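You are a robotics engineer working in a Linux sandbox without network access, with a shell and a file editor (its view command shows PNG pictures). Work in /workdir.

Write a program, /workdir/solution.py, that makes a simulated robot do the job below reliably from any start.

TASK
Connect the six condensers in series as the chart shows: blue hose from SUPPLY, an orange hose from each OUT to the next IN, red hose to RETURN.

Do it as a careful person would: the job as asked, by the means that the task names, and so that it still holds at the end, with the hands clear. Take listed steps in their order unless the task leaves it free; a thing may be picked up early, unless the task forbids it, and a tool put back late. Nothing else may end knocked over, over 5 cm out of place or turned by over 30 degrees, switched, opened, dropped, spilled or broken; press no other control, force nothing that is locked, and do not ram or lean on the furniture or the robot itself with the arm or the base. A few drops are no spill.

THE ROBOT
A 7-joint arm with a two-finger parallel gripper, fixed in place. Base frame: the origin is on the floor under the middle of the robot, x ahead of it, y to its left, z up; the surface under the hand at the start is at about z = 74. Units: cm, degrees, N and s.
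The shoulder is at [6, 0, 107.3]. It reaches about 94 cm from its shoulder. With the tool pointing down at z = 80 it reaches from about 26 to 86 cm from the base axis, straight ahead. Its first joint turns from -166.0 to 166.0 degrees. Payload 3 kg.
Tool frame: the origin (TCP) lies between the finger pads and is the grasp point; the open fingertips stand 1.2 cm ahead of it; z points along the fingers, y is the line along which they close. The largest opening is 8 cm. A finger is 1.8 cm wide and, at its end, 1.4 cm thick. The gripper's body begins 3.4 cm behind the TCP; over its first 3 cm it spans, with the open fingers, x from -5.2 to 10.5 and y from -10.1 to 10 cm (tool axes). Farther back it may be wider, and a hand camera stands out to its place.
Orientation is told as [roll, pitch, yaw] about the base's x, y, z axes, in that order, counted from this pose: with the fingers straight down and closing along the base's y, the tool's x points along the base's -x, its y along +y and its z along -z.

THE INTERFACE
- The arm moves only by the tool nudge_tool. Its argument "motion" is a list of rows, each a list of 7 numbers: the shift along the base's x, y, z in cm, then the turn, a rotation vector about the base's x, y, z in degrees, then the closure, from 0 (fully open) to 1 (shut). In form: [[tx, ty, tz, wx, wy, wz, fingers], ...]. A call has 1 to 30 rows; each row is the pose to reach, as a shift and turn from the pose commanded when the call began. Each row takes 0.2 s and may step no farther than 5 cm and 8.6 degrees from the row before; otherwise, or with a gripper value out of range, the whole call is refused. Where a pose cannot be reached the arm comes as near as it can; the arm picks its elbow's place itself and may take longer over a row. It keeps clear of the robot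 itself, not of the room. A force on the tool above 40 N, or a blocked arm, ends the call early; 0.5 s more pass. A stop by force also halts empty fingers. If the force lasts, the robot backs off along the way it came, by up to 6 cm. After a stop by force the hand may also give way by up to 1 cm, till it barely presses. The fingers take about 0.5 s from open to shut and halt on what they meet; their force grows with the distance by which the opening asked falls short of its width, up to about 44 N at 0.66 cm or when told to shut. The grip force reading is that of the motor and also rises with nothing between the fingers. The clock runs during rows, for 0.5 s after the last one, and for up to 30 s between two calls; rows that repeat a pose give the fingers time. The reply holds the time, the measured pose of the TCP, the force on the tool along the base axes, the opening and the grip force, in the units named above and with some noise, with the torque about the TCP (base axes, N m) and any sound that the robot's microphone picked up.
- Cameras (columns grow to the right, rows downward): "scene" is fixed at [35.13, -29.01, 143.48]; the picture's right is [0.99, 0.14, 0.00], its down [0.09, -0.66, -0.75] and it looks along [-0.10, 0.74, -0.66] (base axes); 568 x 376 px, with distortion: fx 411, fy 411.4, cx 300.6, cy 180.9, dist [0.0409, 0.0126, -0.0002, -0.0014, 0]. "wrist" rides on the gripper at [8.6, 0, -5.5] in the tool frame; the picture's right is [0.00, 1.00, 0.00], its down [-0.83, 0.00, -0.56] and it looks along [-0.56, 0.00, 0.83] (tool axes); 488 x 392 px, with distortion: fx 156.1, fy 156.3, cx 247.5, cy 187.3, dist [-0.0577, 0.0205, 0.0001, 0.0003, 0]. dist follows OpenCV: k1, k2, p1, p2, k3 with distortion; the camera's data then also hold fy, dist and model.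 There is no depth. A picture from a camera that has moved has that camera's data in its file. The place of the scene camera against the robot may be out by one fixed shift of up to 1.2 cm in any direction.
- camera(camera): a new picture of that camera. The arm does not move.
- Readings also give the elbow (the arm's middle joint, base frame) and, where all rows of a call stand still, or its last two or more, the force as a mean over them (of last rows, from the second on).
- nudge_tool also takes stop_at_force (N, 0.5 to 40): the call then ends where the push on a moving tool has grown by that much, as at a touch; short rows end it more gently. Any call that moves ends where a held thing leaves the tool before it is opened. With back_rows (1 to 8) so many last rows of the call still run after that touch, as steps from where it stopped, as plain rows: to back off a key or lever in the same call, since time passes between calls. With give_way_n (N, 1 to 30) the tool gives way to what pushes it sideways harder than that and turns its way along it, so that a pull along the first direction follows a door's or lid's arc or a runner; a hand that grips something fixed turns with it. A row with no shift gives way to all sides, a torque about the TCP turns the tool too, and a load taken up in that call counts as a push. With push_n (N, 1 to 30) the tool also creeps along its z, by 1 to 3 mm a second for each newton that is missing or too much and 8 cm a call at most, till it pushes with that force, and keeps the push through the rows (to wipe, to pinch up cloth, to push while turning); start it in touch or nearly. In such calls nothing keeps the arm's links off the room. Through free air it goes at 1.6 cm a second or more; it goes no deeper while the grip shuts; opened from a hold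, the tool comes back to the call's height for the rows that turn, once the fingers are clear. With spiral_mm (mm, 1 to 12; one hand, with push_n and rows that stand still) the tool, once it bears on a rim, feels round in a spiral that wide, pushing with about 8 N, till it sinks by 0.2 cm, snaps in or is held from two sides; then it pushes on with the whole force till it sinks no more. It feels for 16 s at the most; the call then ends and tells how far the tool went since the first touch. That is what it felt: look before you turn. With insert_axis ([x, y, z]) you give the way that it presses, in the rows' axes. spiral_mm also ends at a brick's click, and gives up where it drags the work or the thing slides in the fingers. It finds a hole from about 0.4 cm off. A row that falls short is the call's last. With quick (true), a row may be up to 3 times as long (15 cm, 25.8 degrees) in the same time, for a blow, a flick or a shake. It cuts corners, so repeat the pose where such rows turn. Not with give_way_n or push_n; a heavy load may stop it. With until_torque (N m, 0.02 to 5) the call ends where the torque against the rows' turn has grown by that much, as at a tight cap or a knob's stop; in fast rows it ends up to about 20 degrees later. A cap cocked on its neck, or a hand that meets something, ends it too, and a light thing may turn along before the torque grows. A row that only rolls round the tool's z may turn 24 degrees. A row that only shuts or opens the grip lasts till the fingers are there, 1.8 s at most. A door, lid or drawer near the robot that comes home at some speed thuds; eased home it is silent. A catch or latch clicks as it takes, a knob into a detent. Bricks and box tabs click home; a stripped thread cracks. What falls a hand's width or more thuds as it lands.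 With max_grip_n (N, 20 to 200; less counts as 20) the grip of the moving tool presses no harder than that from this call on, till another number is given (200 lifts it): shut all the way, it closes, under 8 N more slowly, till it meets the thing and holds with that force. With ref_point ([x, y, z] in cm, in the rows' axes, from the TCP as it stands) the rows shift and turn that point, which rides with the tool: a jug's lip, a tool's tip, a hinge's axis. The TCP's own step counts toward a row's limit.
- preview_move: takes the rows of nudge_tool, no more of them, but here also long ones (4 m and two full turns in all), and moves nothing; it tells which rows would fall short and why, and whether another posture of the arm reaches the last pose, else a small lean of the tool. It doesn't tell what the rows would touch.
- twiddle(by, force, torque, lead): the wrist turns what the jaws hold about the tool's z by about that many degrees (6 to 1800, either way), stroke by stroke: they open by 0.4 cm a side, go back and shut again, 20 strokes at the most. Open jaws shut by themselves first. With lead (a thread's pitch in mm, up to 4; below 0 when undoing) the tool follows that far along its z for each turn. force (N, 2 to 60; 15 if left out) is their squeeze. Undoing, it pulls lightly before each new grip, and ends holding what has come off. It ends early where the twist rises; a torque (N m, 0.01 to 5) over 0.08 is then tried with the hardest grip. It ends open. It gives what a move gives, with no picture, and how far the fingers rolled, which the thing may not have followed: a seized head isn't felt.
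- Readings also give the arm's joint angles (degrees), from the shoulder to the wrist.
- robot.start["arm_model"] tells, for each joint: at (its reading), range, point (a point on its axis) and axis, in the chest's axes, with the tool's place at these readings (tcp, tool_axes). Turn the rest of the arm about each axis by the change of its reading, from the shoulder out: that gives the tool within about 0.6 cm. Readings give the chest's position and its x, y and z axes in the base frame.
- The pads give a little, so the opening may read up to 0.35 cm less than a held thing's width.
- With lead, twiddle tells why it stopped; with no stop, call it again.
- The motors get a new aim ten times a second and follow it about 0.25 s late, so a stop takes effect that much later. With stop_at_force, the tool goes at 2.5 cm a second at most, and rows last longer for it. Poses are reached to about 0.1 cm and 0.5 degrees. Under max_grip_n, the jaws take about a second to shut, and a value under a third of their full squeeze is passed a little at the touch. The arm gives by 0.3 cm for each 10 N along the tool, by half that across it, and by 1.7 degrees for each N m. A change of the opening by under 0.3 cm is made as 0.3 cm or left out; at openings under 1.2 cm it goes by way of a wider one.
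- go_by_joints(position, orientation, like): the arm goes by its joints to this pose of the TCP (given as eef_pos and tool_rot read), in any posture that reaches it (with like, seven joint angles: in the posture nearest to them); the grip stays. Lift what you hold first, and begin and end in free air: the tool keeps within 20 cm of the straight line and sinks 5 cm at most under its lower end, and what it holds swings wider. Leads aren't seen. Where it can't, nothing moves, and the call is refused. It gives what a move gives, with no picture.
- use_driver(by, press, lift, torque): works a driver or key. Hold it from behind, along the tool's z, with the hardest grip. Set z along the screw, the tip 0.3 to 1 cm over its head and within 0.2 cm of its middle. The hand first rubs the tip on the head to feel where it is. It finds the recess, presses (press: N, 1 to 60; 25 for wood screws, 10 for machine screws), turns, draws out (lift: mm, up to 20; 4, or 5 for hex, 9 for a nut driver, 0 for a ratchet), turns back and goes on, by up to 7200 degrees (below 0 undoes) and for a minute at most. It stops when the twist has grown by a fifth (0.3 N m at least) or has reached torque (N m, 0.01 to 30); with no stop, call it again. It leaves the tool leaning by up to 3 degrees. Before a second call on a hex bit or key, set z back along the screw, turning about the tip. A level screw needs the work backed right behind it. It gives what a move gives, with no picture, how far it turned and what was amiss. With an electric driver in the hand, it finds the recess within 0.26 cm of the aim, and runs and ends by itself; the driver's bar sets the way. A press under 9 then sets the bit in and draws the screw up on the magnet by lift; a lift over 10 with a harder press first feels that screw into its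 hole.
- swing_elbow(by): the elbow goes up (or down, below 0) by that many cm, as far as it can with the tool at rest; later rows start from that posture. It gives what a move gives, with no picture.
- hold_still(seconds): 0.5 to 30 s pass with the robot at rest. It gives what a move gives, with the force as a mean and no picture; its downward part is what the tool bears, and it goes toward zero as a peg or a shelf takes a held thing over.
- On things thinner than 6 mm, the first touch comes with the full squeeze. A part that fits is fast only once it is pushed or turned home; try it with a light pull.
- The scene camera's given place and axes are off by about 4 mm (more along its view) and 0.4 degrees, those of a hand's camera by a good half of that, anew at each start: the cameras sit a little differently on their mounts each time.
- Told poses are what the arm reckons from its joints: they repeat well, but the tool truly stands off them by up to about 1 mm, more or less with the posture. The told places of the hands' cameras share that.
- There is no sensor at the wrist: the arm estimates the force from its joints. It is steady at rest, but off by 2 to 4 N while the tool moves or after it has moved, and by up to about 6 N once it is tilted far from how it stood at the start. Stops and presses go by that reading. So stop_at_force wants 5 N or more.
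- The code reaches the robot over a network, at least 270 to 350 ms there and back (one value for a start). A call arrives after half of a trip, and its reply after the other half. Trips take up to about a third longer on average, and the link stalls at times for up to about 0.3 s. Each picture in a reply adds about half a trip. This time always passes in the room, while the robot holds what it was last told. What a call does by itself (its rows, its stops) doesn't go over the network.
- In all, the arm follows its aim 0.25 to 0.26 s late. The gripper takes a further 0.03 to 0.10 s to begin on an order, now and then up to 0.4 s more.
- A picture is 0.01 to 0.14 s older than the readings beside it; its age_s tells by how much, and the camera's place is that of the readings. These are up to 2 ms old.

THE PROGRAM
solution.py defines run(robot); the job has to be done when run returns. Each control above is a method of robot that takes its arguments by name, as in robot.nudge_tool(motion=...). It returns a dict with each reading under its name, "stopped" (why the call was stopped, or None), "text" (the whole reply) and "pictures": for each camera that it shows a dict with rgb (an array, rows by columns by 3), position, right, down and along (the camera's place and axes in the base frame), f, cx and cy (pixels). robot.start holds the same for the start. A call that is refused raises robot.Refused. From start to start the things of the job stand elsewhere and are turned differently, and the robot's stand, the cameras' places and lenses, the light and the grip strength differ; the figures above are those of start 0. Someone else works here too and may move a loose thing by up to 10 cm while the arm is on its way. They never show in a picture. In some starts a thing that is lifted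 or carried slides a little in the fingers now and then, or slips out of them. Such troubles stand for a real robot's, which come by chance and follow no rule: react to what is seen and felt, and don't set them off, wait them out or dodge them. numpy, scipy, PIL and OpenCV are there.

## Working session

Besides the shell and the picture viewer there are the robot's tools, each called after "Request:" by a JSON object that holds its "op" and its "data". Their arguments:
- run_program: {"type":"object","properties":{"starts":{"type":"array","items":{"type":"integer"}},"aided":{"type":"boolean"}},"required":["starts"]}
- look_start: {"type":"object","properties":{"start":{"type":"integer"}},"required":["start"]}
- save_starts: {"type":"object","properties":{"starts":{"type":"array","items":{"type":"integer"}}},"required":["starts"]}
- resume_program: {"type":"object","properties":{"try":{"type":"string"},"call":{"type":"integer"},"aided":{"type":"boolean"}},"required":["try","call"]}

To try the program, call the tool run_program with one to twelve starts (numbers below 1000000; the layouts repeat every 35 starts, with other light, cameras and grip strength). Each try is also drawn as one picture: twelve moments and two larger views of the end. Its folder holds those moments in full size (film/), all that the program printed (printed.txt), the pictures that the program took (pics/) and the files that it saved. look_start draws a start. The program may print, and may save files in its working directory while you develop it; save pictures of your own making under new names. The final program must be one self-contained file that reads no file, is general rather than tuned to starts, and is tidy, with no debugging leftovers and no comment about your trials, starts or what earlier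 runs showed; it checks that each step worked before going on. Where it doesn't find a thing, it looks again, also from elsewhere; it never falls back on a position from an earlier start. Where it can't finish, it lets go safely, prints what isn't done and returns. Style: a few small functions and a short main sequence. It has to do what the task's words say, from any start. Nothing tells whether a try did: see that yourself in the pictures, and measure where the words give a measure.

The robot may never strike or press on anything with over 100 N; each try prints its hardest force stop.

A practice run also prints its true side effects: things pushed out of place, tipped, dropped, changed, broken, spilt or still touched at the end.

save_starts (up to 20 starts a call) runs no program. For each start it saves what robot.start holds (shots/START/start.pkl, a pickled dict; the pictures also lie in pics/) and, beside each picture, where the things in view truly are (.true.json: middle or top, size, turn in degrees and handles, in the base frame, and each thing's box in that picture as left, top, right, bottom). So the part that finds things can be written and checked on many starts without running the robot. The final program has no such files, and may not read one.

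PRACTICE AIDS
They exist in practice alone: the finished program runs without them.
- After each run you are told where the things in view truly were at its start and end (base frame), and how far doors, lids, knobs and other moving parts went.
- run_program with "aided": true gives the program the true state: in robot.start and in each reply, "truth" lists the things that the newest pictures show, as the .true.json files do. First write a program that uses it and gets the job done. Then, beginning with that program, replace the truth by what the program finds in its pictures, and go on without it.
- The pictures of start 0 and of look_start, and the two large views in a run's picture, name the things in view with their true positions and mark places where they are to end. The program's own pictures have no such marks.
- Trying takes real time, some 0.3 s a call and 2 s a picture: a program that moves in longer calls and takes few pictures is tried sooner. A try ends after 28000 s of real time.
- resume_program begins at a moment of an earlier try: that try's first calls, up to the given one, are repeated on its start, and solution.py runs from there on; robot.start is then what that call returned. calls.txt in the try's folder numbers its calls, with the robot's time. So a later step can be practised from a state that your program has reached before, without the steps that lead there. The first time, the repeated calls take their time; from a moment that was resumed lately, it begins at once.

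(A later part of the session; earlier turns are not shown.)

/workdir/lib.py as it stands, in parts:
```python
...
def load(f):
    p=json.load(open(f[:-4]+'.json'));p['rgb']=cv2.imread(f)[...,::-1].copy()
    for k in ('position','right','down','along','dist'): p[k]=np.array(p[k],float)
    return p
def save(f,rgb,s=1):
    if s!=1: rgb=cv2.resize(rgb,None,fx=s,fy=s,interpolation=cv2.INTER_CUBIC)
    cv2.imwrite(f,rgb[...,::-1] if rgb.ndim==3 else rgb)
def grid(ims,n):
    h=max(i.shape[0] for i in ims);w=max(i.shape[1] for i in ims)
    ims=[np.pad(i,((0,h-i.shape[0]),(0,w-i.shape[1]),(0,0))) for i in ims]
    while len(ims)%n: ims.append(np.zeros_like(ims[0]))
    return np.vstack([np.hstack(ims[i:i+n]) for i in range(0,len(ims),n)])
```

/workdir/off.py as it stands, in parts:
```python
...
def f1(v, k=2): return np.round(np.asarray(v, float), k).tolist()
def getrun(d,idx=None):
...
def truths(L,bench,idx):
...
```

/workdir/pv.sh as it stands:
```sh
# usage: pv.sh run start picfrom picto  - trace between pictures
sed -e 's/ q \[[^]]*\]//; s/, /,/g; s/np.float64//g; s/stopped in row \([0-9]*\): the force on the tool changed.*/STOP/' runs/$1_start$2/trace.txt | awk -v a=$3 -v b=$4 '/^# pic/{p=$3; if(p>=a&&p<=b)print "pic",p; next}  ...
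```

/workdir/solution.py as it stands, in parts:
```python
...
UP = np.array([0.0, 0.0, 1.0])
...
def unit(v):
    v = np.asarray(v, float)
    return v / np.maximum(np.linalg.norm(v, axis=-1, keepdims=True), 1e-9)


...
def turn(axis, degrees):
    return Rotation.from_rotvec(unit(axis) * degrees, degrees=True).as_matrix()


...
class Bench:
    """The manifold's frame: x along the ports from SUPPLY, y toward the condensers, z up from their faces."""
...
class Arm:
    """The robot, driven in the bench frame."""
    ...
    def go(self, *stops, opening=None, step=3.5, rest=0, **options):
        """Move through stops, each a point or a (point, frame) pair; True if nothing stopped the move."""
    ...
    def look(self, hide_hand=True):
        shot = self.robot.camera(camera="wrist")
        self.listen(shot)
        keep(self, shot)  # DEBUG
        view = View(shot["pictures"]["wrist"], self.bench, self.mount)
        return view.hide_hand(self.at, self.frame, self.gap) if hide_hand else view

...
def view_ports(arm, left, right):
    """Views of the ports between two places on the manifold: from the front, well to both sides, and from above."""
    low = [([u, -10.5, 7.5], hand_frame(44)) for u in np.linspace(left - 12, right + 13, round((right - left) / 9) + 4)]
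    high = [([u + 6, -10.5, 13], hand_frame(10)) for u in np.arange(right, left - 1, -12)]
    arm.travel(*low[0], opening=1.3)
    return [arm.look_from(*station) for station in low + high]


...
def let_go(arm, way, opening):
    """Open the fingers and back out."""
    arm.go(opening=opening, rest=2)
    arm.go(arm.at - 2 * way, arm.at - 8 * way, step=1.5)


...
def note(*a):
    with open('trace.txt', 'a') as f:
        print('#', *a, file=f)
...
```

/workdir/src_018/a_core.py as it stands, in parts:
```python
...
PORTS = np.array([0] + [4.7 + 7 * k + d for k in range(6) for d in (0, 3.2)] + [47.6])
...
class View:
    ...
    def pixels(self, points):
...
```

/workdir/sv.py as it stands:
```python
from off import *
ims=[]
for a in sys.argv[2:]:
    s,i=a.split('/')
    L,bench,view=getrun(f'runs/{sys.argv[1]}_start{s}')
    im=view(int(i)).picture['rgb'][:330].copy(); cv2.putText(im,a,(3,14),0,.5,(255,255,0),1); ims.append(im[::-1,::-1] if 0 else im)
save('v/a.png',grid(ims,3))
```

View /workdir/v/a.png

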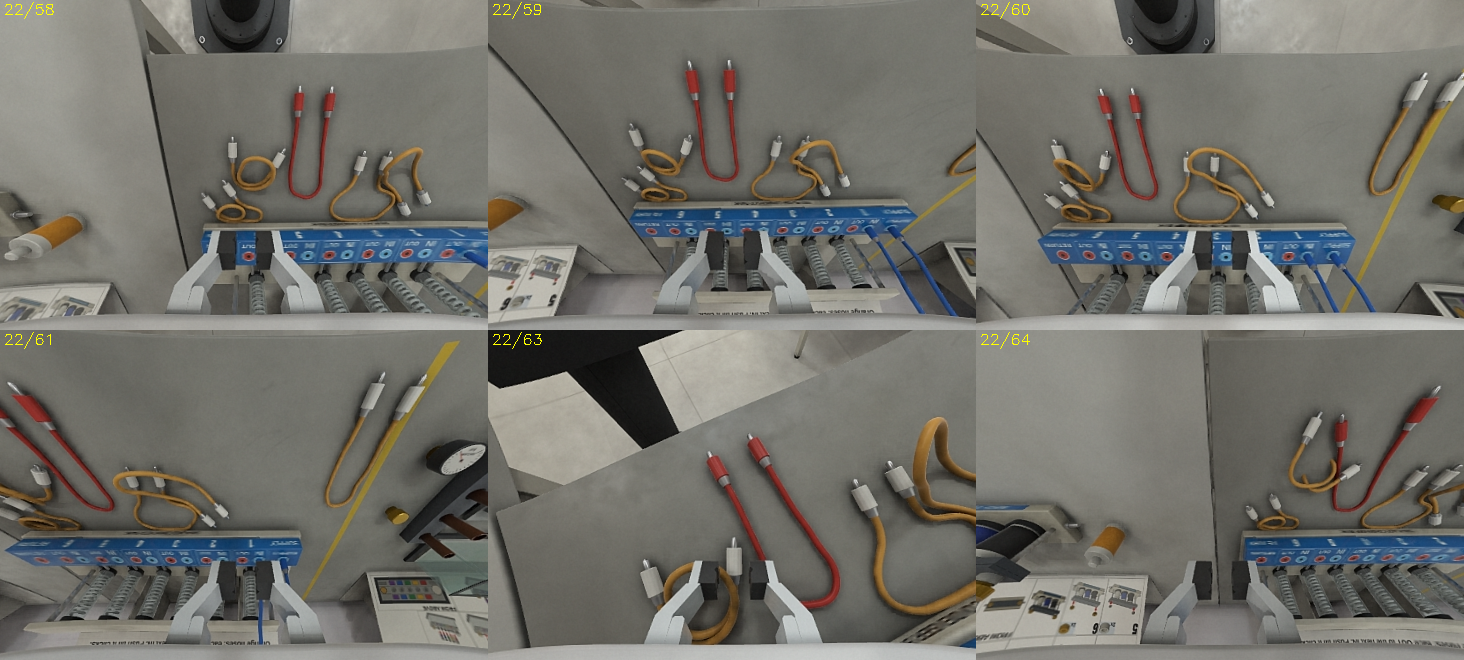

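```bash
cd /workdir; python3 sv.py 018 8/42 8/44 8/46 8/47 8/48 8/49 9/72 9/74 9/77 10/46 10/48 10/51
```

```text
(no output)
```

View /workdir/v/a.png

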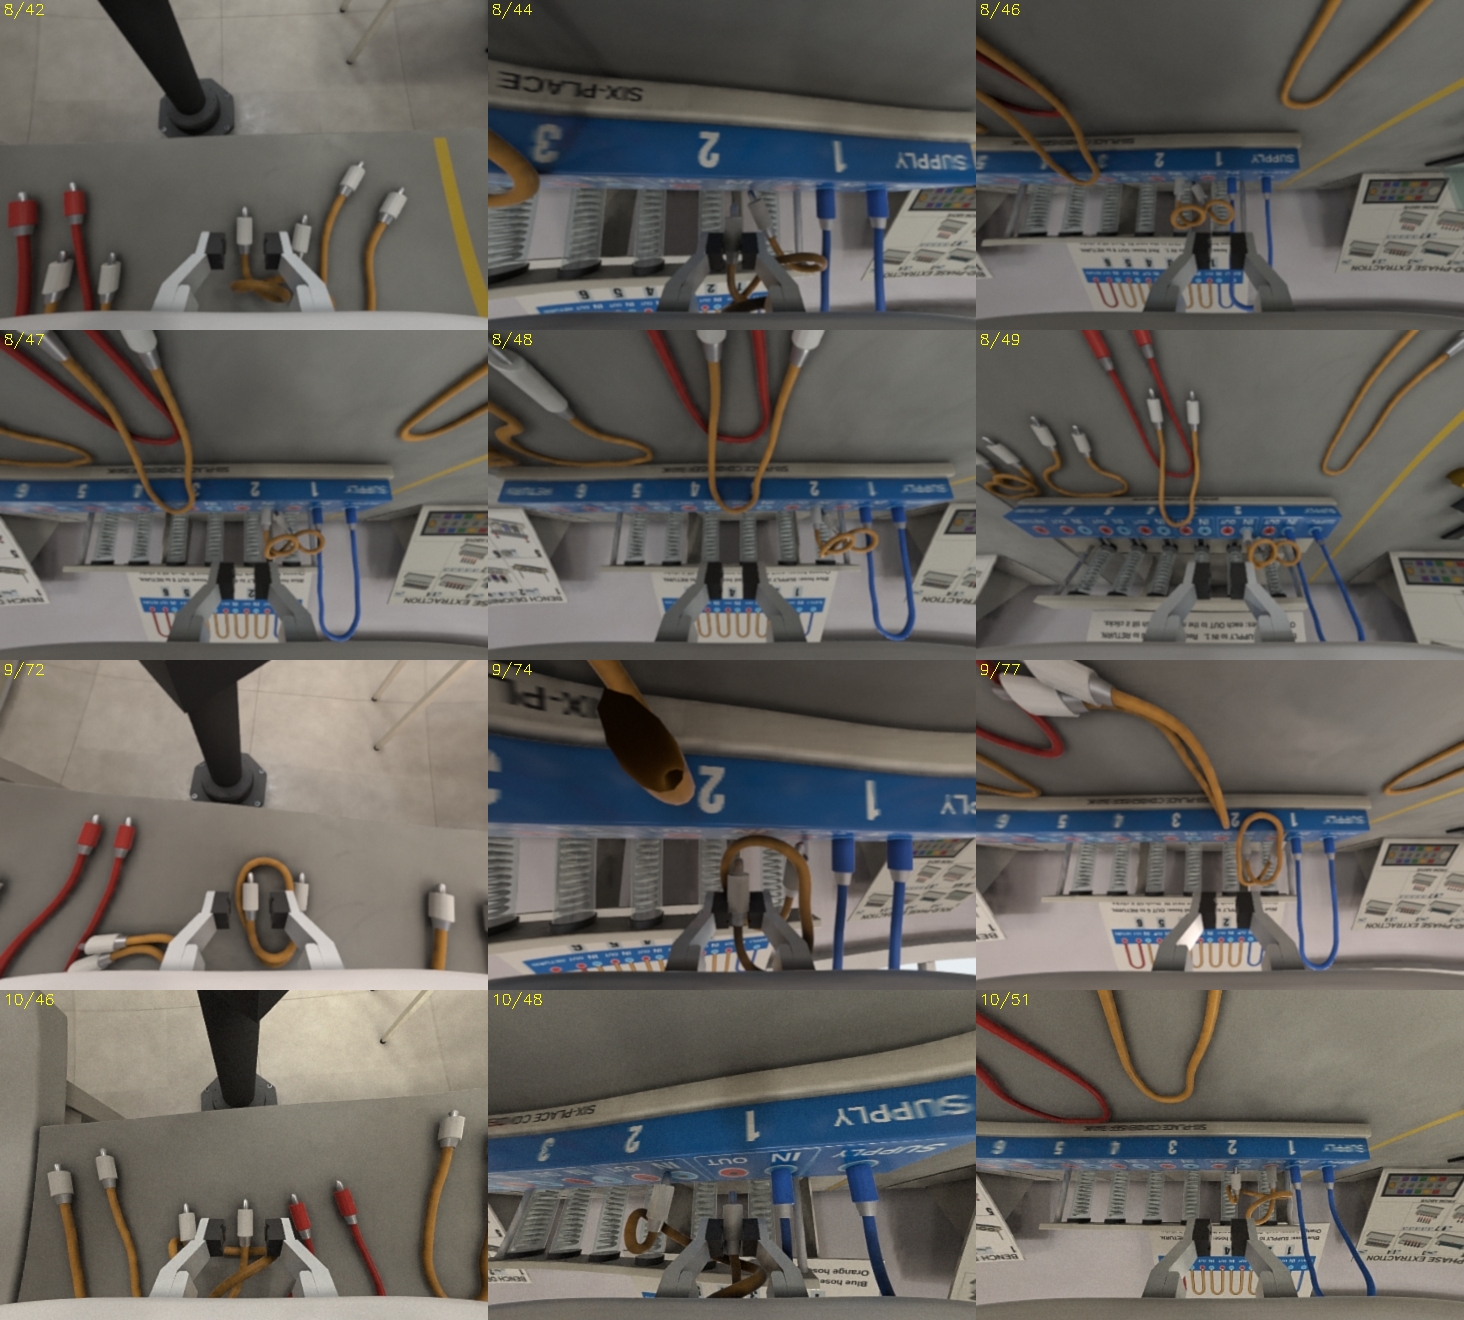

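```bash
cd /workdir; cat > zp.py <<'EOF'
from off import *
# usage: zp.py run start/pic/port ... : zoomed port views pic..pic+5 with truth marks
rows=[]
for a in sys.argv[2:]:
    s,i,port=map(int,a.split('/'))
    L,bench,view=getrun(f'runs/{sys.argv[1]}_start{s}')
    T=[t for t in truths(L,bench,range(i,i+5)) if abs(t[1][0]-PORTS[port])<12 and t[1][1]>-8 and t[0]=='orange']
    print(a,[(f1(t[1]-[PORTS[port],0,0],1),round(float(np.degrees(np.arccos(abs(t[2][2])))))) for t in T])
    for k in range(i,i+5):
        v=view(k); c=np.array([PORTS[port]+(-2 if port%2 else 2),0,3.]); p=v.pixels(c); sc=np.linalg.norm(v.eye-c)/156*22
        M=np.array([[-sc,0,150+sc*p[0]],[0,-sc,130+sc*p[1]]])
        im=cv2.warpAffine(v.picture['rgb'],M,(300,260),flags=cv2.INTER_CUBIC)
        for t in T:
            q=M@np.r_[v.pixels(t[1]),1]; cv2.circle(im,tuple(int(x) for x in q),2,(0,255,0),-1)
        cv2.putText(im,f'{s}/{k}',(3,14),0,.5,(255,255,0),1); rows.append(im)
save('v/a.png',grid(rows,5))
EOF
python3 zp.py 018 8/45/3 8/76/3 9/75/3 10/49/2 11/64/3 13/47/2
```

```text
8/45/3 [([-2.3, 1.0, 1.6], 32), ([0.2, -0.2, 0.9], 1)]
8/76/3 [([-1.9, 1.4, 1.5], 39), ([0.2, -0.2, 0.9], 1)]
9/75/3 [([-0.3, 0.1, 0.8], 3), ([-3.8, -1.9, 1.4], 37)]
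10/49/2 [([0.0, -0.1, 0.8], 2), ([4.7, 0.5, 1.6], 29)]
11/64/3 [([-4.3, 1.4, 2.8], 8), ([-0.2, 0.0, 3.1], 3), ([-4.9, 0.4, 1.7], 24), ([-0.2, 0.0, 0.9], 1)]
13/47/2 [([-0.1, 0.1, 0.9], 2), ([3.7, 2.5, 1.0], 12)]
```

View /workdir/v/a.png

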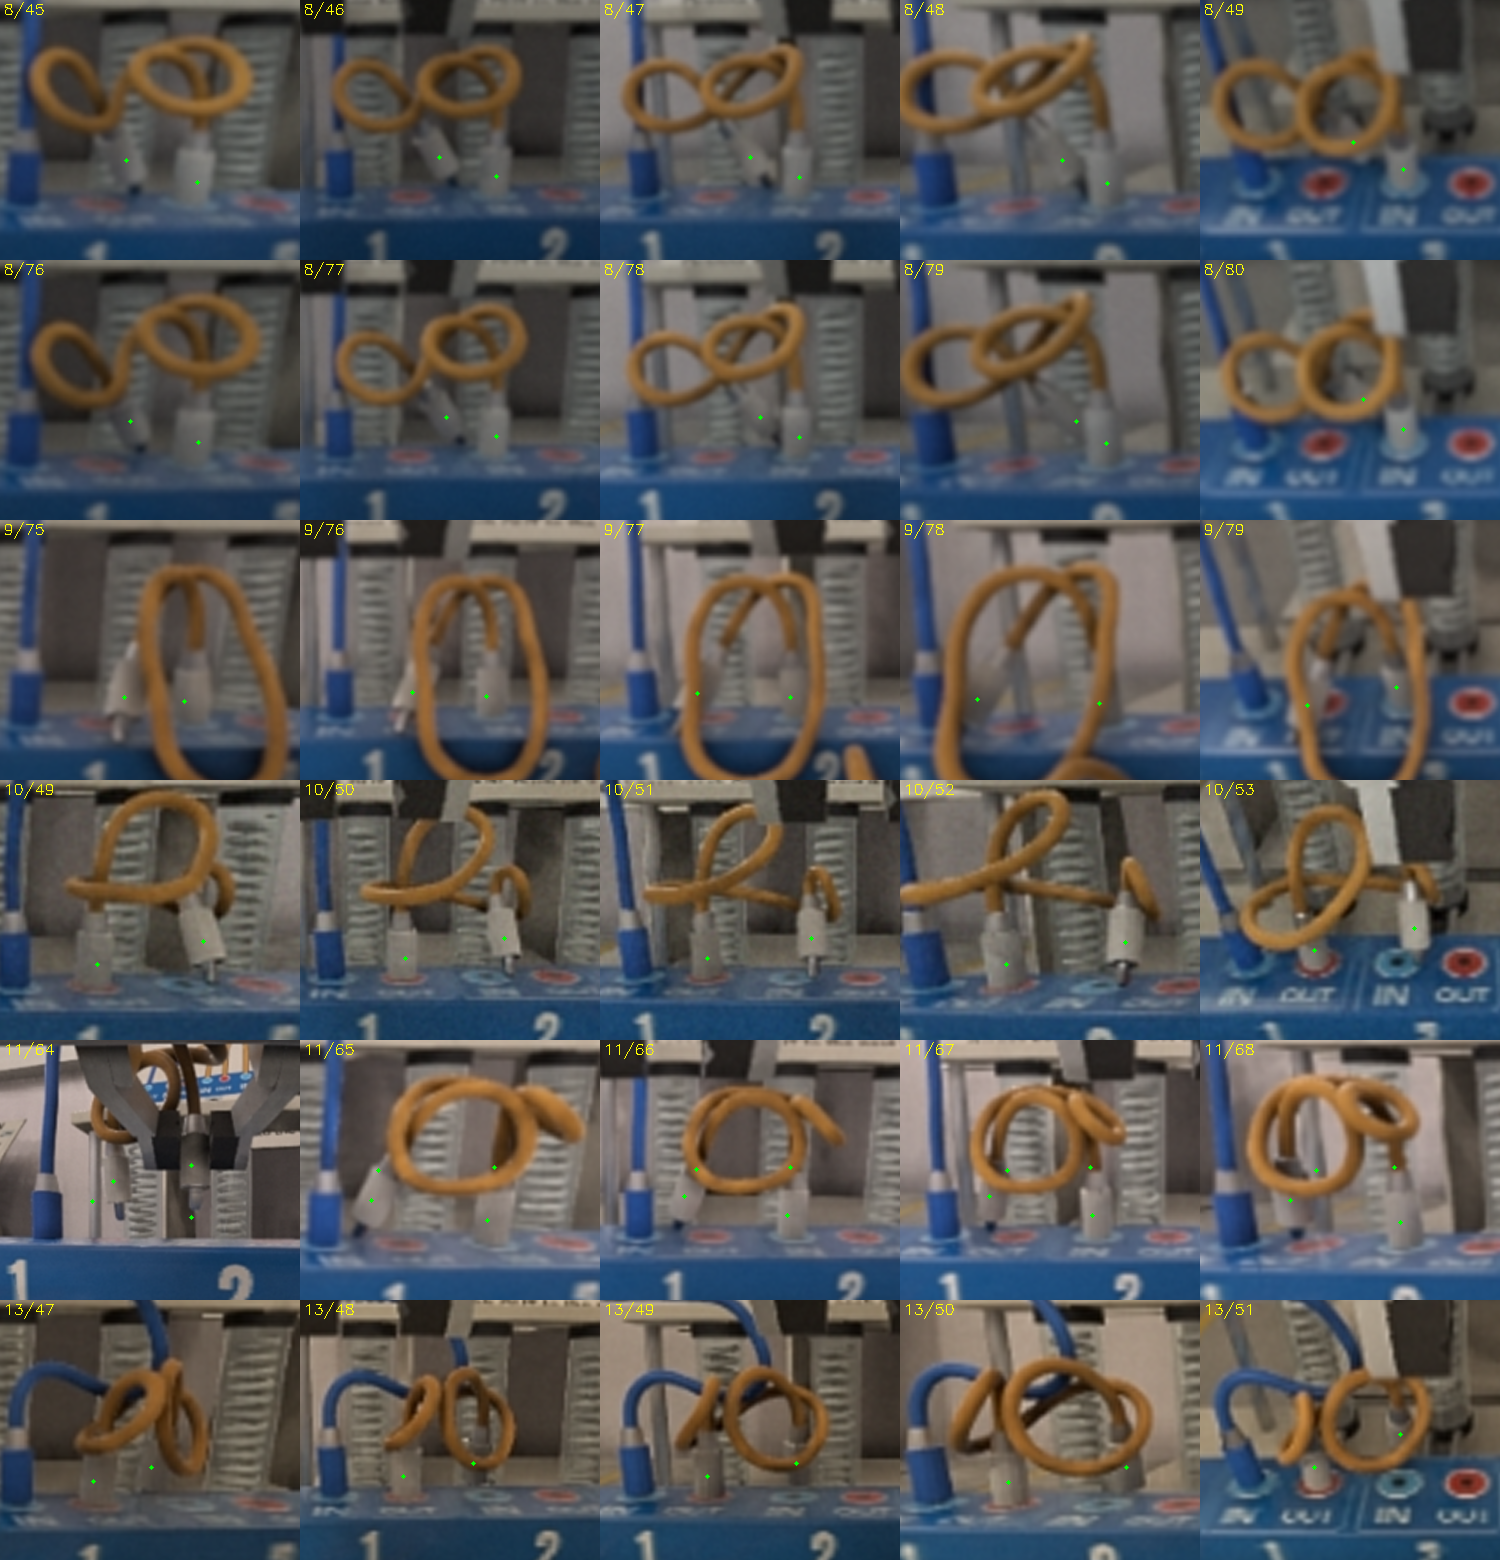

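```bash
cd /workdir; cat > zc.py <<'EOF'
from off import *
# usage: zc.py run start/pic ... : pictures zoomed on the hand, upright, with truth marks
rows=[]
for a in sys.argv[2:]:
    s,i=map(int,a.split('/'))
    L,bench,view=getrun(f'runs/{sys.argv[1]}_start{s}')
    v=view(i); T=[t for t in truths(L,bench,[i]) if np.linalg.norm(t[1]-L[i]['at'])<9]
    print(a,f1(L[i]['at'],1),L[i]['gap'],[(f1(t[1],1),round(float(np.degrees(np.arccos(abs(t[2][2])))))) for t in T])
    sc=1.6; M=np.array([[-sc,0,180+sc*247],[0,-sc,170+sc*235]])
    im=cv2.warpAffine(v.picture['rgb'],M,(360,320),flags=cv2.INTER_CUBIC)
    for t in T:
        q=M@np.r_[v.pixels(t[1]),1]; cv2.circle(im,tuple(int(x) for x in q),2,(0,255,0),-1)
    cv2.putText(im,a,(3,14),0,.5,(255,255,0),1); rows.append(im)
save('v/a.png',grid(rows,4))
EOF
python3 zc.py 018 10/54 11/98 9/80 9/86 9/87 10/46 10/47 10/48 11/88 11/89 11/90 11/91; W=150 sh pv.sh 018 11 98 99 | head -20;  W=150 sh pv.sh 018 10 53 54 | head -20
```

```text
10/54 [12.6, -1.7, 4.4] 2.6 [([4.7, -0.1, 0.9], 4), ([7.9, -0.1, 0.8], 2), ([9.9, 4.3, -1.2], 25)]
11/98 [12.2, -3.3, 2.7] 2.55 [([4.5, 0.0, 0.9], 1), ([7.8, 0.1, 1.1], 3), ([11.9, 0.1, 1.9], 4)]
9/80 [8.5, -2.5, 7.0] 2.57 [([4.5, 0.1, 0.9], 1), ([11.4, 0.1, 0.8], 3), ([7.9, -1.9, 1.4], 37)]
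9/86 [8.5, -4.0, 4.2] 2.01 [([4.6, 0.1, 0.9], 4), ([11.4, 0.1, 0.9], 5), ([8.5, -2.5, 0.9], 50)]
9/87 [8.0, -0.3, 5.3] 1.16 [([4.6, 0.1, 0.9], 4), ([11.5, 0.1, 0.9], 5), ([8.0, 1.0, 5.0], 18)]
10/46 [37.3, -15.8, -0.2] 2.64 [([37.3, -16.4, -4.3], 85), ([42.3, -16.4, -4.2], 82)]
10/47 [37.3, -15.5, -3.3] 1.2 [([37.2, -16.7, -4.0], 79), ([42.4, -17.0, -4.2], 81)]
10/48 [7.9, -0.4, 4.3] 1.2 [([-0.1, -0.0, 0.9], 3), ([4.7, -0.2, 0.9], 1), ([8.0, -0.0, 3.0], 2), ([12.7, -1.2, 1.7], 12)]
11/88 [17.4, -14.7, -0.3] 2.63 [([16.8, -15.5, -4.2], 90), ([22.1, -17.2, -4.2], 90)]
11/89 [17.3, -14.8, -3.2] 1.15 [([16.9, -15.5, -4.1], 84), ([21.7, -17.0, -4.2], 90)]
11/90 [7.7, -0.7, 3.7] 1.15 [([-0.2, 0.1, 0.9], 0), ([4.6, -0.0, 0.9], 0), ([7.9, 0.2, 2.9], 6), ([11.2, 0.5, 1.8], 18)]
11/91 [9.8, -7.8, 3.9] 1.18 [([9.9, -7.4, 3.0], 48), ([13.5, -6.4, 0.1], 35)]
pic 98
# close [12.01,0.0,2.02] [0.08,-0.01,-1.0] -> [12.01,0.0,2.02] [0.08,-0.01,-1.0] [11.93,0.09,2.04] 0.66
t 862.3 [12.04,-2.15,2.68] e 0.09 0.3 F [0,0,2] g 2.55  
t 863.8 [12.03,-0.89,2.63] e 0.05 0.0 F [1,0,1] g 2.55  
t 865.2 [12.06,-0.19,2.7] e 0.10 0.0 F [1,0,2] g 2.55  
t 866.5 [12.03,-0.22,2.69] e 0.04 0.1 F [1,1,2] g 0.0  
t 868.1 [12.04,-0.17,2.66] e 0.06 0.1 F [1,1,2] g 2.59  
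t 870.4 [12.39,-8.23,2.75] e 0.09 0.1 F [0,3,1] g 2.59  
t 873.1 [-1.27,-10.47,7.4] e 0.13 0.4 F [1,2,1] g 1.29  
t 874.6 [-1.16,-10.49,7.54] e 0.06 0.2 F [1,3,-1] g 1.29  
pic 99
t 876.9 [7.12,-10.51,7.56] e 0.07 0.2 F [-2,3,0] g 1.29  
pic 53
# grasp 0.21 [12.52,0.73,2.59] [0.0,0.26,-0.96] [-0.01,0.81,-0.58] 2.6 False
t 514.9 [12.56,-4.97,6.68] e 0.03 0.3 F [2,0,-1] g 2.6  
t 516.6 [12.62,-1.71,4.36] e 0.07 0.3 F [3,-4,0] g 2.6  
pic 54
# close [12.53,0.59,1.88] [0.06,-0.58,-0.81] -> [12.55,0.83,1.89] [0.03,-0.45,-0.89] [12.7,0.76,2.33] 0.37
t 518.8 [12.62,-1.72,4.36] e 0.01 0.0 F [3,-4,0] g 2.6  
t 521.1 [12.66,-8.18,8.92] e 0.12 0.1 F [2,-1,-1] g 2.6  
t 524.3 [-1.09,-10.45,7.59] e 0.16 0.1 F [2,0,-3] g 1.28  
t 526.3 [-1.28,-10.55,7.47] e 0.10 0.1 F [2,1,-2] g 1.28  
```

View /workdir/v/a.png

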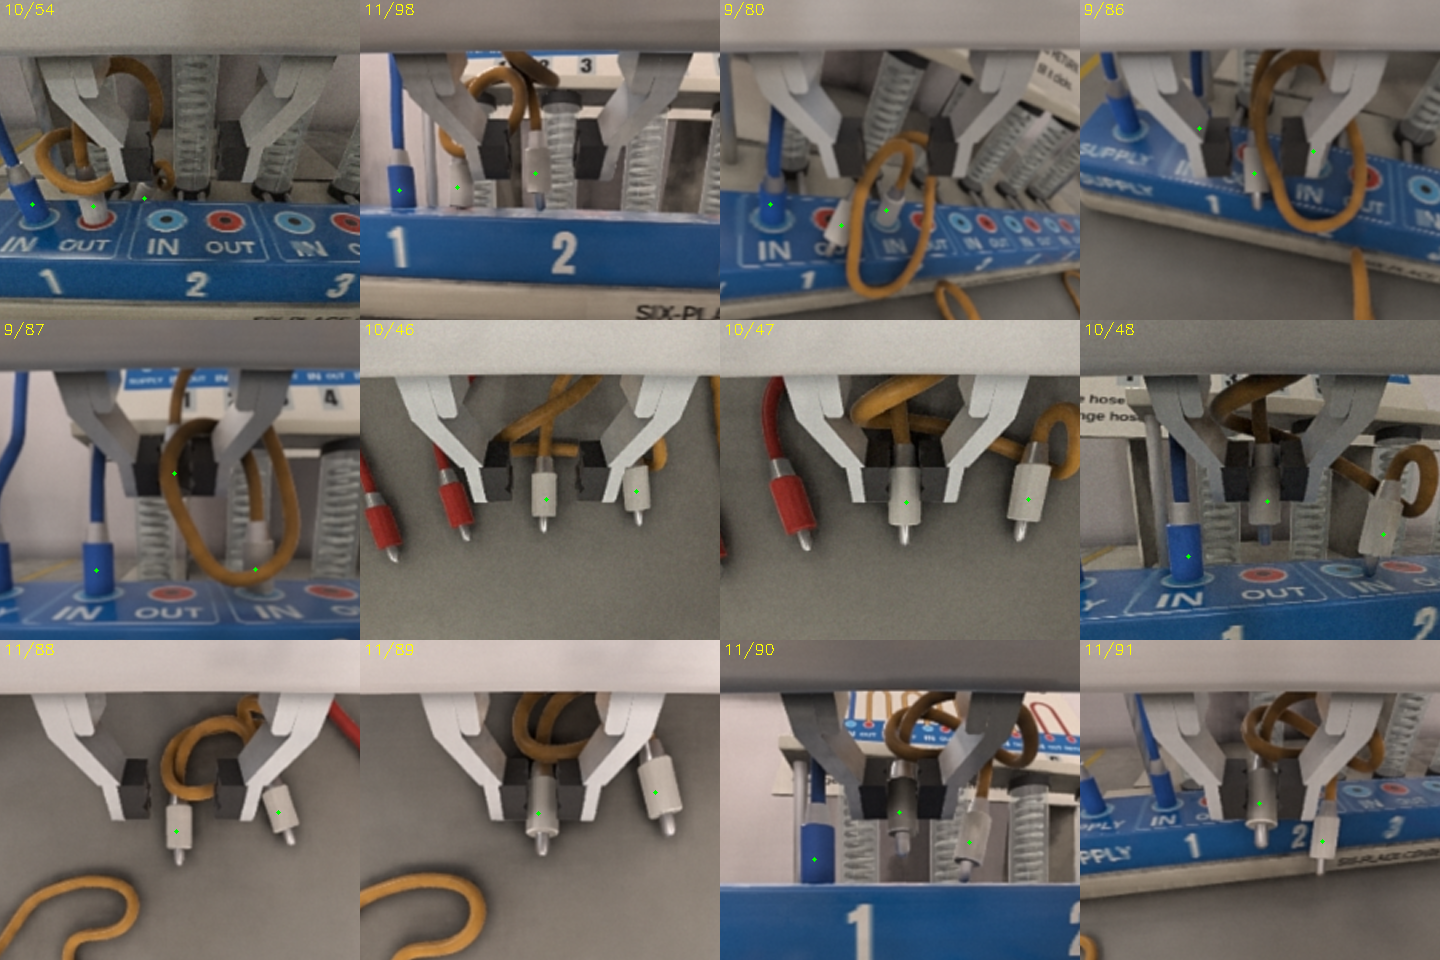

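```bash
cd /workdir; python3 zp.py 018 10/49/2 10/55/2 11/93/2 11/99/2
```

```text
10/49/2 [([0.0, -0.1, 0.8], 2), ([4.7, 0.5, 1.6], 29)]
10/55/2 [([0.0, -0.1, 0.8], 2), ([2.4, 2.9, -1.1], 18)]
11/93/2 [([-0.1, 0.1, 1.1], 3), ([4.0, 0.1, 1.9], 4)]
11/99/2 [([-0.2, 0.1, 1.1], 4), ([2.9, 2.9, 0.1], 15)]
```

View /workdir/v/a.png

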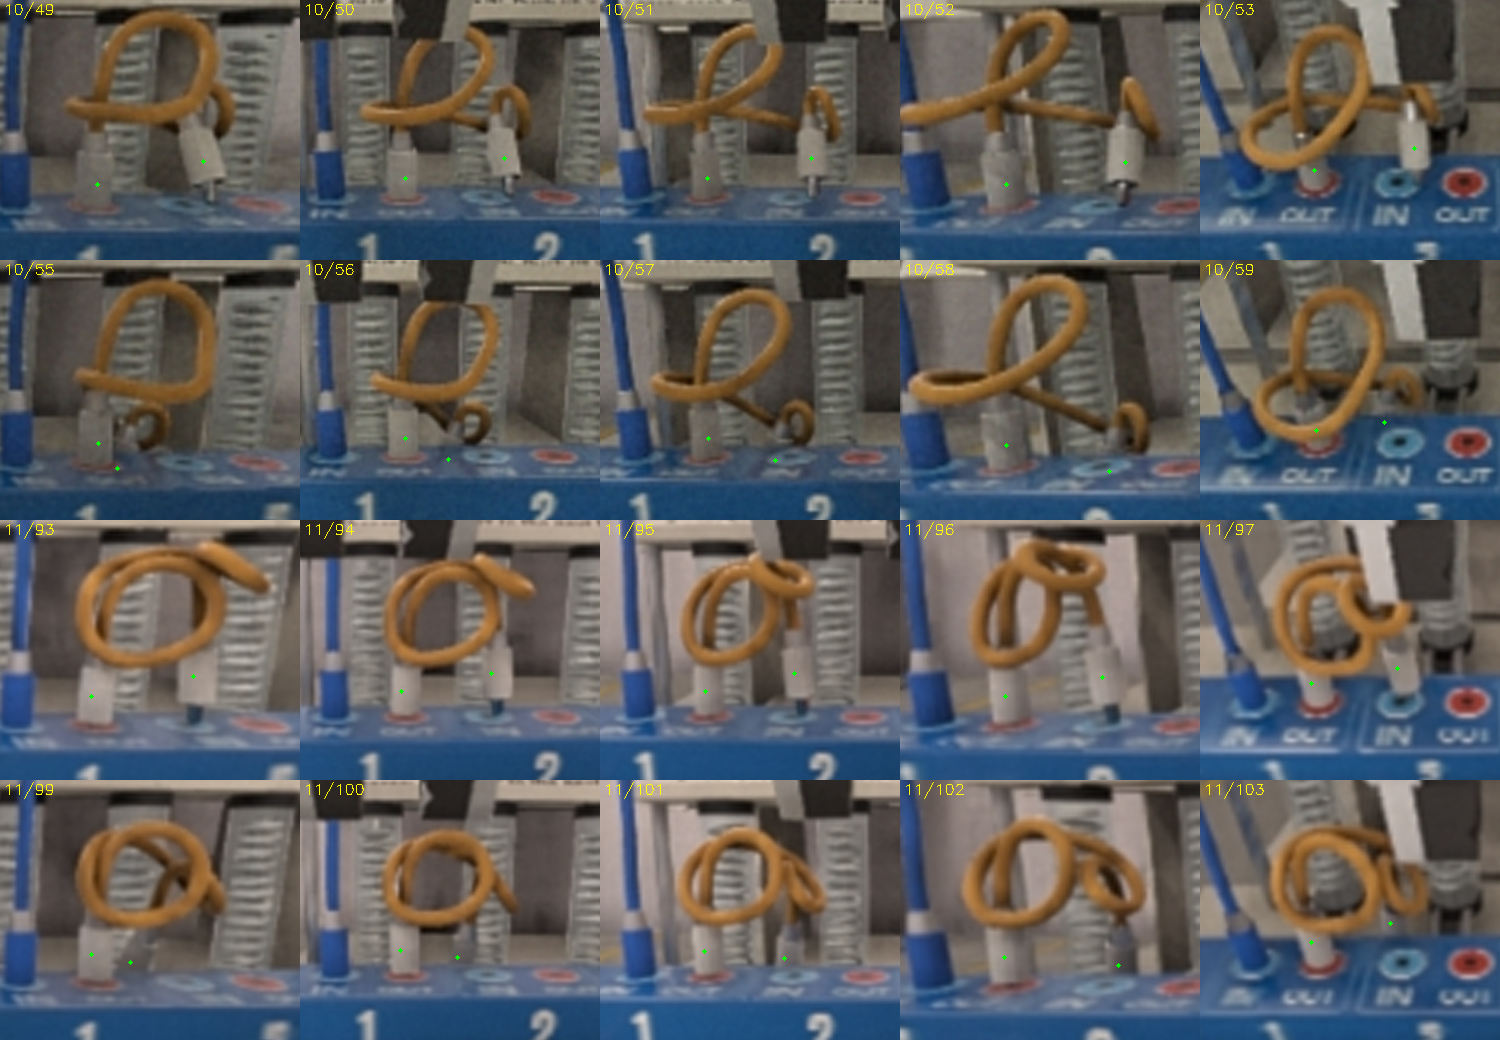

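```bash
cd /workdir; cat exp1.py; grep -n "snap" runs/018_start9/trace.txt | head -2 | cut -c1-150; W=150 sh pv.sh 018 9 15 15; sed -n 45,80p runs/018_start9/calls.txt | cut -c1-120
```

```text
def run(robot):
    import pickle
    bench = Bench(ORIGIN, YAW)
    arm = Arm(robot, bench); arm.mount = np.array(MOUNT); arm.opening = 0
    held = Coupling(BLUE, np.array([-0.25, 0, 0.87]), unit([0.77, 0, 0.64]), 1)
    port = 0
    trials = [(0, 0, 0), (0, 0.15, 0), (0, -0.15, 0), (0, 0.3, 0), (0, -0.3, 0), (0.15, 0, 0), (-0.15, 0, 0), (0.3, 0, 0), (-0.3, 0, 0), (0, 0, -5), (0, 0, -10), (0, 0, -15), (0, 0, 4), (0, 0, 0)]
    for du, dn, tilt in trials:
        mouth = np.array([PORTS[port], 0, 0])
        frame = hand_frame(np.degrees(np.arctan2(held.axis[0], held.axis[2])), -10)
        arm.go((mouth + 5 * UP - frame @ (held.centre + 2.1 * held.axis), frame), rest=2)
        view = arm.look(hide_hand=False)
        guess = held._replace(centre=arm.at + arm.frame @ held.centre, axis=arm.frame @ held.axis)
        X, Y, Z = arm.frame.T
        fr = np.array([[*X * .25, 0, 0, 0], [*Y * .12, 0, 0, 0], [*Z * .25, 0, 0, 0], [0, 0, 0, *np.cross(Y, guess.axis) * .14], [0, 0, 0, *Y * .02]])
        seen = refine([view], guess, fr)
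        held = seen._replace(centre=(seen.centre - arm.at) @ arm.frame, axis=seen.axis @ arm.frame)
        pitch = np.degrees(np.arctan2(held.axis[0], held.axis[2]))
        note('in hand', f1(held.centre), f1(held.axis), 'pitch', f1(pitch), 'trial', du, dn, tilt)
        mouth = mouth + port_shift(view, port)
        frame = hand_frame(min(pitch + tilt, 55), -10)
        touch = mouth - frame @ (held.centre + 2.02 * held.axis)
        arm.go((touch + [du, dn, 1.3], frame), step=1.0)
        arm.go((touch + [du, dn, 0.5], frame), step=0.3, rest=2)
        base = arm.reply.get('mean force')
        out = []
        for k in range(7):
            arm.go(arm.at - (0.5 if k == 0 else 0.3) * UP, step=0.1, rest=3)
            f = (np.array(arm.reply['mean force']) - base) @ bench.axes
            out.append((*f1(arm.at - touch), f1(f[2], 0), arm.reply.get('heard') or ''))
            if arm.reply.get('heard') or (f[2] > 9 and arm.at[2] - touch[2] > -0.25) or f[2] > 30:
                break
        note('RES', du, dn, tilt, out)
        arm.go(arm.at + 2.5 * UP, step=0.3)
        if arm.gap < 0.9:
            break
96:t 131.5 [-0.3, -0.91, 1.61] e 0.11 0.1 F [4, -1, 17] g 1.16 q [35, 67, 52, 91, -122, 54, 108] snap 
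152:t 191.2 [4.52, -0.85, 1.65] e 0.13 0.1 F [5, -4, 18] g 1.19 q [31, 60, 44, 95, -125, 38, 107] snap 
pic 15
# in hand [-0.12,-0.1,1.08] [0.72,-0.0,0.7] -> [-0.19,-0.1,1.07] 46.4 1.1
# ports [] [0.0,0.0,0.0] 0.0
t 122.2 [-0.29,-0.87,3.72] e 0.13 0.5 F [2,1,-2] g 1.16  
t 123.9 [-0.23,-0.91,3.06] e 0.05 0.2 F [2,1,-1] g 1.16  
t 126.7 [-0.28,-0.95,2.32] e 0.37 0.6 F [0,2,6] g 1.16  
# poke [0.0,0.0,0.0] [-0.02,-0.03,-0.28]
t 129.2 [-0.3,-0.93,2.05] e 0.43 0.2 F [2,0,15] g 1.16  
# push 1.3 0.55
t 131.5 [-0.3,-0.91,1.61] e 0.11 0.1 F [4,-1,17] g 1.16 snap 
# push 1.85 0.99
t 132.8 [-0.3,-0.89,1.62] e 0.70 0.3 F [2,2,4] g 1.16  
t 134.9 [-0.31,-0.9,1.61] e 0.01 0.1 F [2,0,0] g 1.85  
t 136.4 [0.28,-1.03,1.83] e 0.21 0.1 F [2,1,-1] g 2.87  
t 137.9 [0.26,-1.04,1.81] e 0.03 0.1 F [2,1,-1] g 2.87  
t 140.2 [-1.04,-8.82,2.95] e 0.09 0.1 F [2,3,-2] g 2.87  
t 141.7 [-9.74,-10.5,7.56] e 0.11 0.2 F [2,1,0] g 1.25  
t 142.9 [-9.65,-10.54,7.48] e 0.05 0.2 F [2,0,0] g 1.25  
45 111.0 s nudge_tool
46 115.1 s nudge_tool
47 118.6 s nudge_tool
48 120.5 s nudge_tool
49 120.8 s camera
50 122.2 s nudge_tool
51 123.9 s nudge_tool
52 126.7 s nudge_tool
53 129.2 s nudge_tool
54 131.5 s nudge_tool
55 132.8 s nudge_tool
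56 134.9 s nudge_tool
57 136.4 s nudge_tool
58 137.9 s nudge_tool
59 140.2 s nudge_tool
60 141.7 s nudge_tool
61 142.9 s nudge_tool
62 143.4 s camera
63 145.3 s nudge_tool
64 145.6 s camera
65 147.7 s nudge_tool
66 148.1 s camera
67 150.0 s nudge_tool
68 150.4 s camera
69 152.7 s nudge_tool
70 153.2 s camera
71 162.0 s preview_move
72 164.8 s nudge_tool
73 166.4 s nudge_tool
74 166.8 s camera
75 168.7 s nudge_tool
76 170.2 s nudge_tool
77 173.1 s nudge_tool
78 174.4 s nudge_tool
79 175.6 s nudge_tool
80 176.0 s camera
```

```bash
cd /workdir; cat > mkexp.py <<'EOF'
import sys,pickle,glob
d,exp=sys.argv[1:3]
L=pickle.load(open(d+'/log.pkl','rb'))
src=''.join(open(f).read() for f in sorted(glob.glob('src/[a-z]_*.py')))
src+='\nORIGIN,YAW,MOUNT=%r,%r,%r\n'%(L[-1]['origin'].tolist(),float(L[-1]['yaw']),L[-1]['mount'].tolist())
open('solution.py','w').write(src+open(exp).read())
EOF
cat > exp2.py <<'EOF'

def run(robot):
    bench = Bench(ORIGIN, YAW)
    arm = Arm(robot, bench); arm.mount = np.array(MOUNT); arm.opening = 0
    mouth = np.array([0., 0, 0])
    def swing(by, **k):
        p, r = arm.at, arm.frame
        n = int(abs(by) / 7) + 1
        ok = arm.go(*[(mouth + turn(UP, by * s) @ (p - mouth), turn(UP, by * s) @ r) for s in np.arange(1, n + 1) / n], rest=2, **k)
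        note('swing', by, ok, f1(np.array(arm.reply['ft_torque']) @ bench.axes), arm.gap)
    for k in range(2):
        arm.go(opening=2.0, rest=1)
        swing(50)
        arm.look()
        arm.go(opening=0, rest=2)
        note('torque', f1(np.array(arm.reply['ft_torque']) @ bench.axes))
        for by in (-3, -7, -15, -25):
            swing(by)
        arm.look()
    arm.go(opening=1.9, rest=2)
    let_go(arm, unit([0, 1, -0.15]), 2.4)
    view_ports(arm, 2, 2)
EOF
python3 mkexp.py runs/018_start9 exp2.py
```

```text
(no output)
```

Request:
{"op": "resume_program", "data": {"try": "018_start9", "call": 55, "aided": true}}

```text
start 9: the program ran to its end; ended at 181 s after 32 calls; force stops 0; side effects: none; picture: runs/019_start9/film.png
truly, at the start (base frame, cm): blue hose middle [32.1, 56.4, 74.4]; hose coupling middle [23.8, 52.4, 74.6], turned -50.0 degrees; hose coupling middle [26.6, 49.0, 74.6], turned -50.0 degrees; orange hose middle [18.6, 69.0, 74.4]; hose coupling middle [10.2, 65.2, 74.6], turned -52.0 degrees; hose coupling middle [12.9, 61.7, 74.6], turned -52.0 degrees; orange hose middle [29.9, 64.5, 74.4]; hose coupling middle [27.3, 65.4, 74.7], turned -82.0 degrees; hose coupling middle [27.9, 61.0, 74.6], turned -81.0 degrees; orange hose middle [52.0, 39.4, 74.4]; hose coupling middle [43.9, 35.6, 74.6], turned -53.0 degrees; hose coupling middle [46.5, 32.1, 74.6], turned -53.0 degrees; orange hose middle [41.2, 56.8, 78.0]; hose coupling middle [38.0, 50.6, 74.7], turned -19.0 degrees; hose coupling middle [42.0, 49.1, 74.6], turned -21.0 degrees; orange hose middle [62.2, 32.1, 74.4]
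truly, at the end (base frame, cm): blue hose middle [27.2, 70.2, 86.8]; hose coupling middle [30.7, 72.8, 79.8], turned -152.0 degrees; hose coupling middle [26.8, 70.1, 76.7], turned -151.0 degrees; orange hose middle [18.6, 69.0, 74.4]; hose coupling middle [10.2, 65.2, 74.6], turned -52.0 degrees; hose coupling middle [12.9, 61.7, 74.6], turned -52.0 degrees; orange hose middle [29.9, 64.5, 74.4]; hose coupling middle [27.3, 65.4, 74.7], turned -82.0 degrees; hose coupling middle [27.9, 61.0, 74.7], turned -81.0 degrees; orange hose middle [52.0, 39.4, 74.4]; hose coupling middle [43.9, 35.6, 74.6], turned -53.0 degrees; hose coupling middle [46.5, 32.1, 74.6], turned -53.0 degrees; orange hose middle [41.2, 56.8, 78.0]; hose coupling middle [38.0, 50.6, 74.7], turned -19.0 degrees; hose coupling middle [42.0, 49.1, 74.6], turned -21.0 degrees; orange hose middle [62.2, 32.1, 74.4]
```

```bash
cd /workdir; ls runs | tail -2; sed -e 's/, /,/g' runs/019_start9/trace.txt | cut -c1-170
```

```text
018_start9
019_start9
t 134.7 [-0.31,-0.9,1.6] e 0.01 0.1 F [2,0,0] g 1.95 q [34,67,52,91,-121,54,107]  
t 137.6 [0.6,-0.91,1.45] e 0.21 0.2 F [3,1,0] g 1.95 q [30,70,41,82,-112,2,59]  
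# swing 50 True [-0.18,0.16,0.46] 1.95
# pic 0 wall 127
t 139.8 [0.58,-0.83,1.48] e 0.09 0.1 F [3,1,0] g 1.16 q [31,70,41,82,-112,2,59]  
# torque [-0.09,0.15,0.44]
t 141.3 [0.55,-0.85,1.49] e 0.02 0.2 F [2,-1,1] g 1.16 q [29,70,44,83,-118,6,66]  
# swing -3 True [0.01,0.13,0.42] 1.16
t 143.0 [0.42,-0.95,1.48] e 0.05 0.0 F [3,1,3] g 1.16 q [28,70,47,86,-126,14,77]  
# swing -7 True [0.08,0.22,0.54] 1.16
t 145.0 [0.16,-1.1,1.47] e 0.08 0.3 F [2,1,2] g 1.16 q [28,68,51,91,-130,31,93]  
# swing -15 True [0.21,0.26,0.45] 1.16
t 147.1 [-0.34,-1.09,1.47] e 0.03 0.3 F [1,-1,3] g 1.16 q [34,67,52,91,-122,54,108]  
# swing -25 True [0.36,0.17,0.43] 1.16
# pic 1 wall 148
t 149.2 [-0.34,-1.02,1.43] e 0.08 0.5 F [2,-1,1] g 1.98 q [35,67,52,91,-121,54,107]  
t 152.1 [0.63,-0.91,1.42] e 0.07 0.2 F [2,2,2] g 1.95 q [31,69,40,82,-112,2,60]  
# swing 50 True [-0.17,0.06,0.25] 1.95
# pic 2 wall 159
t 154.6 [0.58,-0.87,1.45] e 0.07 0.1 F [2,1,0] g 1.19 q [31,69,40,82,-112,2,60]  
# torque [-0.22,0.07,0.31]
t 156.0 [0.55,-0.9,1.45] e 0.01 0.0 F [1,1,0] g 1.19 q [30,70,43,83,-118,6,66]  
# swing -3 True [-0.16,0.08,0.39] 1.19
t 157.8 [0.43,-0.97,1.42] e 0.03 0.2 F [2,1,0] g 1.19 q [28,70,47,86,-126,14,77]  
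# swing -7 True [-0.02,0.12,0.36] 1.19
t 159.7 [0.16,-1.09,1.44] e 0.05 0.1 F [1,1,-1] g 1.19 q [28,68,50,91,-130,31,93]  
# swing -15 True [0.09,0.21,0.35] 1.19
t 161.7 [-0.33,-1.08,1.42] e 0.04 0.4 F [1,0,-1] g 1.16 q [34,67,52,91,-121,54,107]  
# swing -25 True [0.2,0.02,0.4] 1.16
# pic 3 wall 181
t 164.0 [-0.27,-1.07,1.43] e 0.07 0.0 F [2,0,-1] g 1.88 q [34,67,52,91,-121,54,107]  
t 165.7 [-0.28,-1.07,1.43] e 0.01 0.0 F [2,1,-1] g 2.38 q [34,67,52,91,-121,54,107]  
t 168.0 [-0.23,-8.9,2.63] e 0.10 0.1 F [3,1,-1] g 2.38 q [30,58,55,108,-122,59,116]  
t 169.7 [-10.09,-10.49,7.5] e 0.09 0.5 F [2,2,-1] g 1.25 q [36,60,60,102,-114,58,103]  
t 171.0 [-10.0,-10.51,7.43] e 0.07 0.4 F [2,1,0] g 1.25 q [36,60,60,102,-115,57,104]  
# pic 4 wall 197
t 173.2 [-1.62,-10.55,7.58] e 0.10 0.1 F [2,0,0] g 1.25 q [24,53,60,112,-117,51,106]  
# pic 5 wall 200
t 175.5 [6.64,-10.4,7.46] e 0.11 0.1 F [4,2,-2] g 1.25 q [13,49,60,119,-121,44,106]  
# pic 6 wall 203
t 177.7 [15.0,-10.57,7.5] e 0.08 0.1 F [1,1,-1] g 1.25 q [3,45,59,124,-126,37,106]  
# pic 7 wall 205
t 180.5 [7.95,-10.46,13.01] e 0.06 0.1 F [-1,1,0] g 1.25 q [10,49,68,110,-63,56,59]  
# pic 8 wall 208
```

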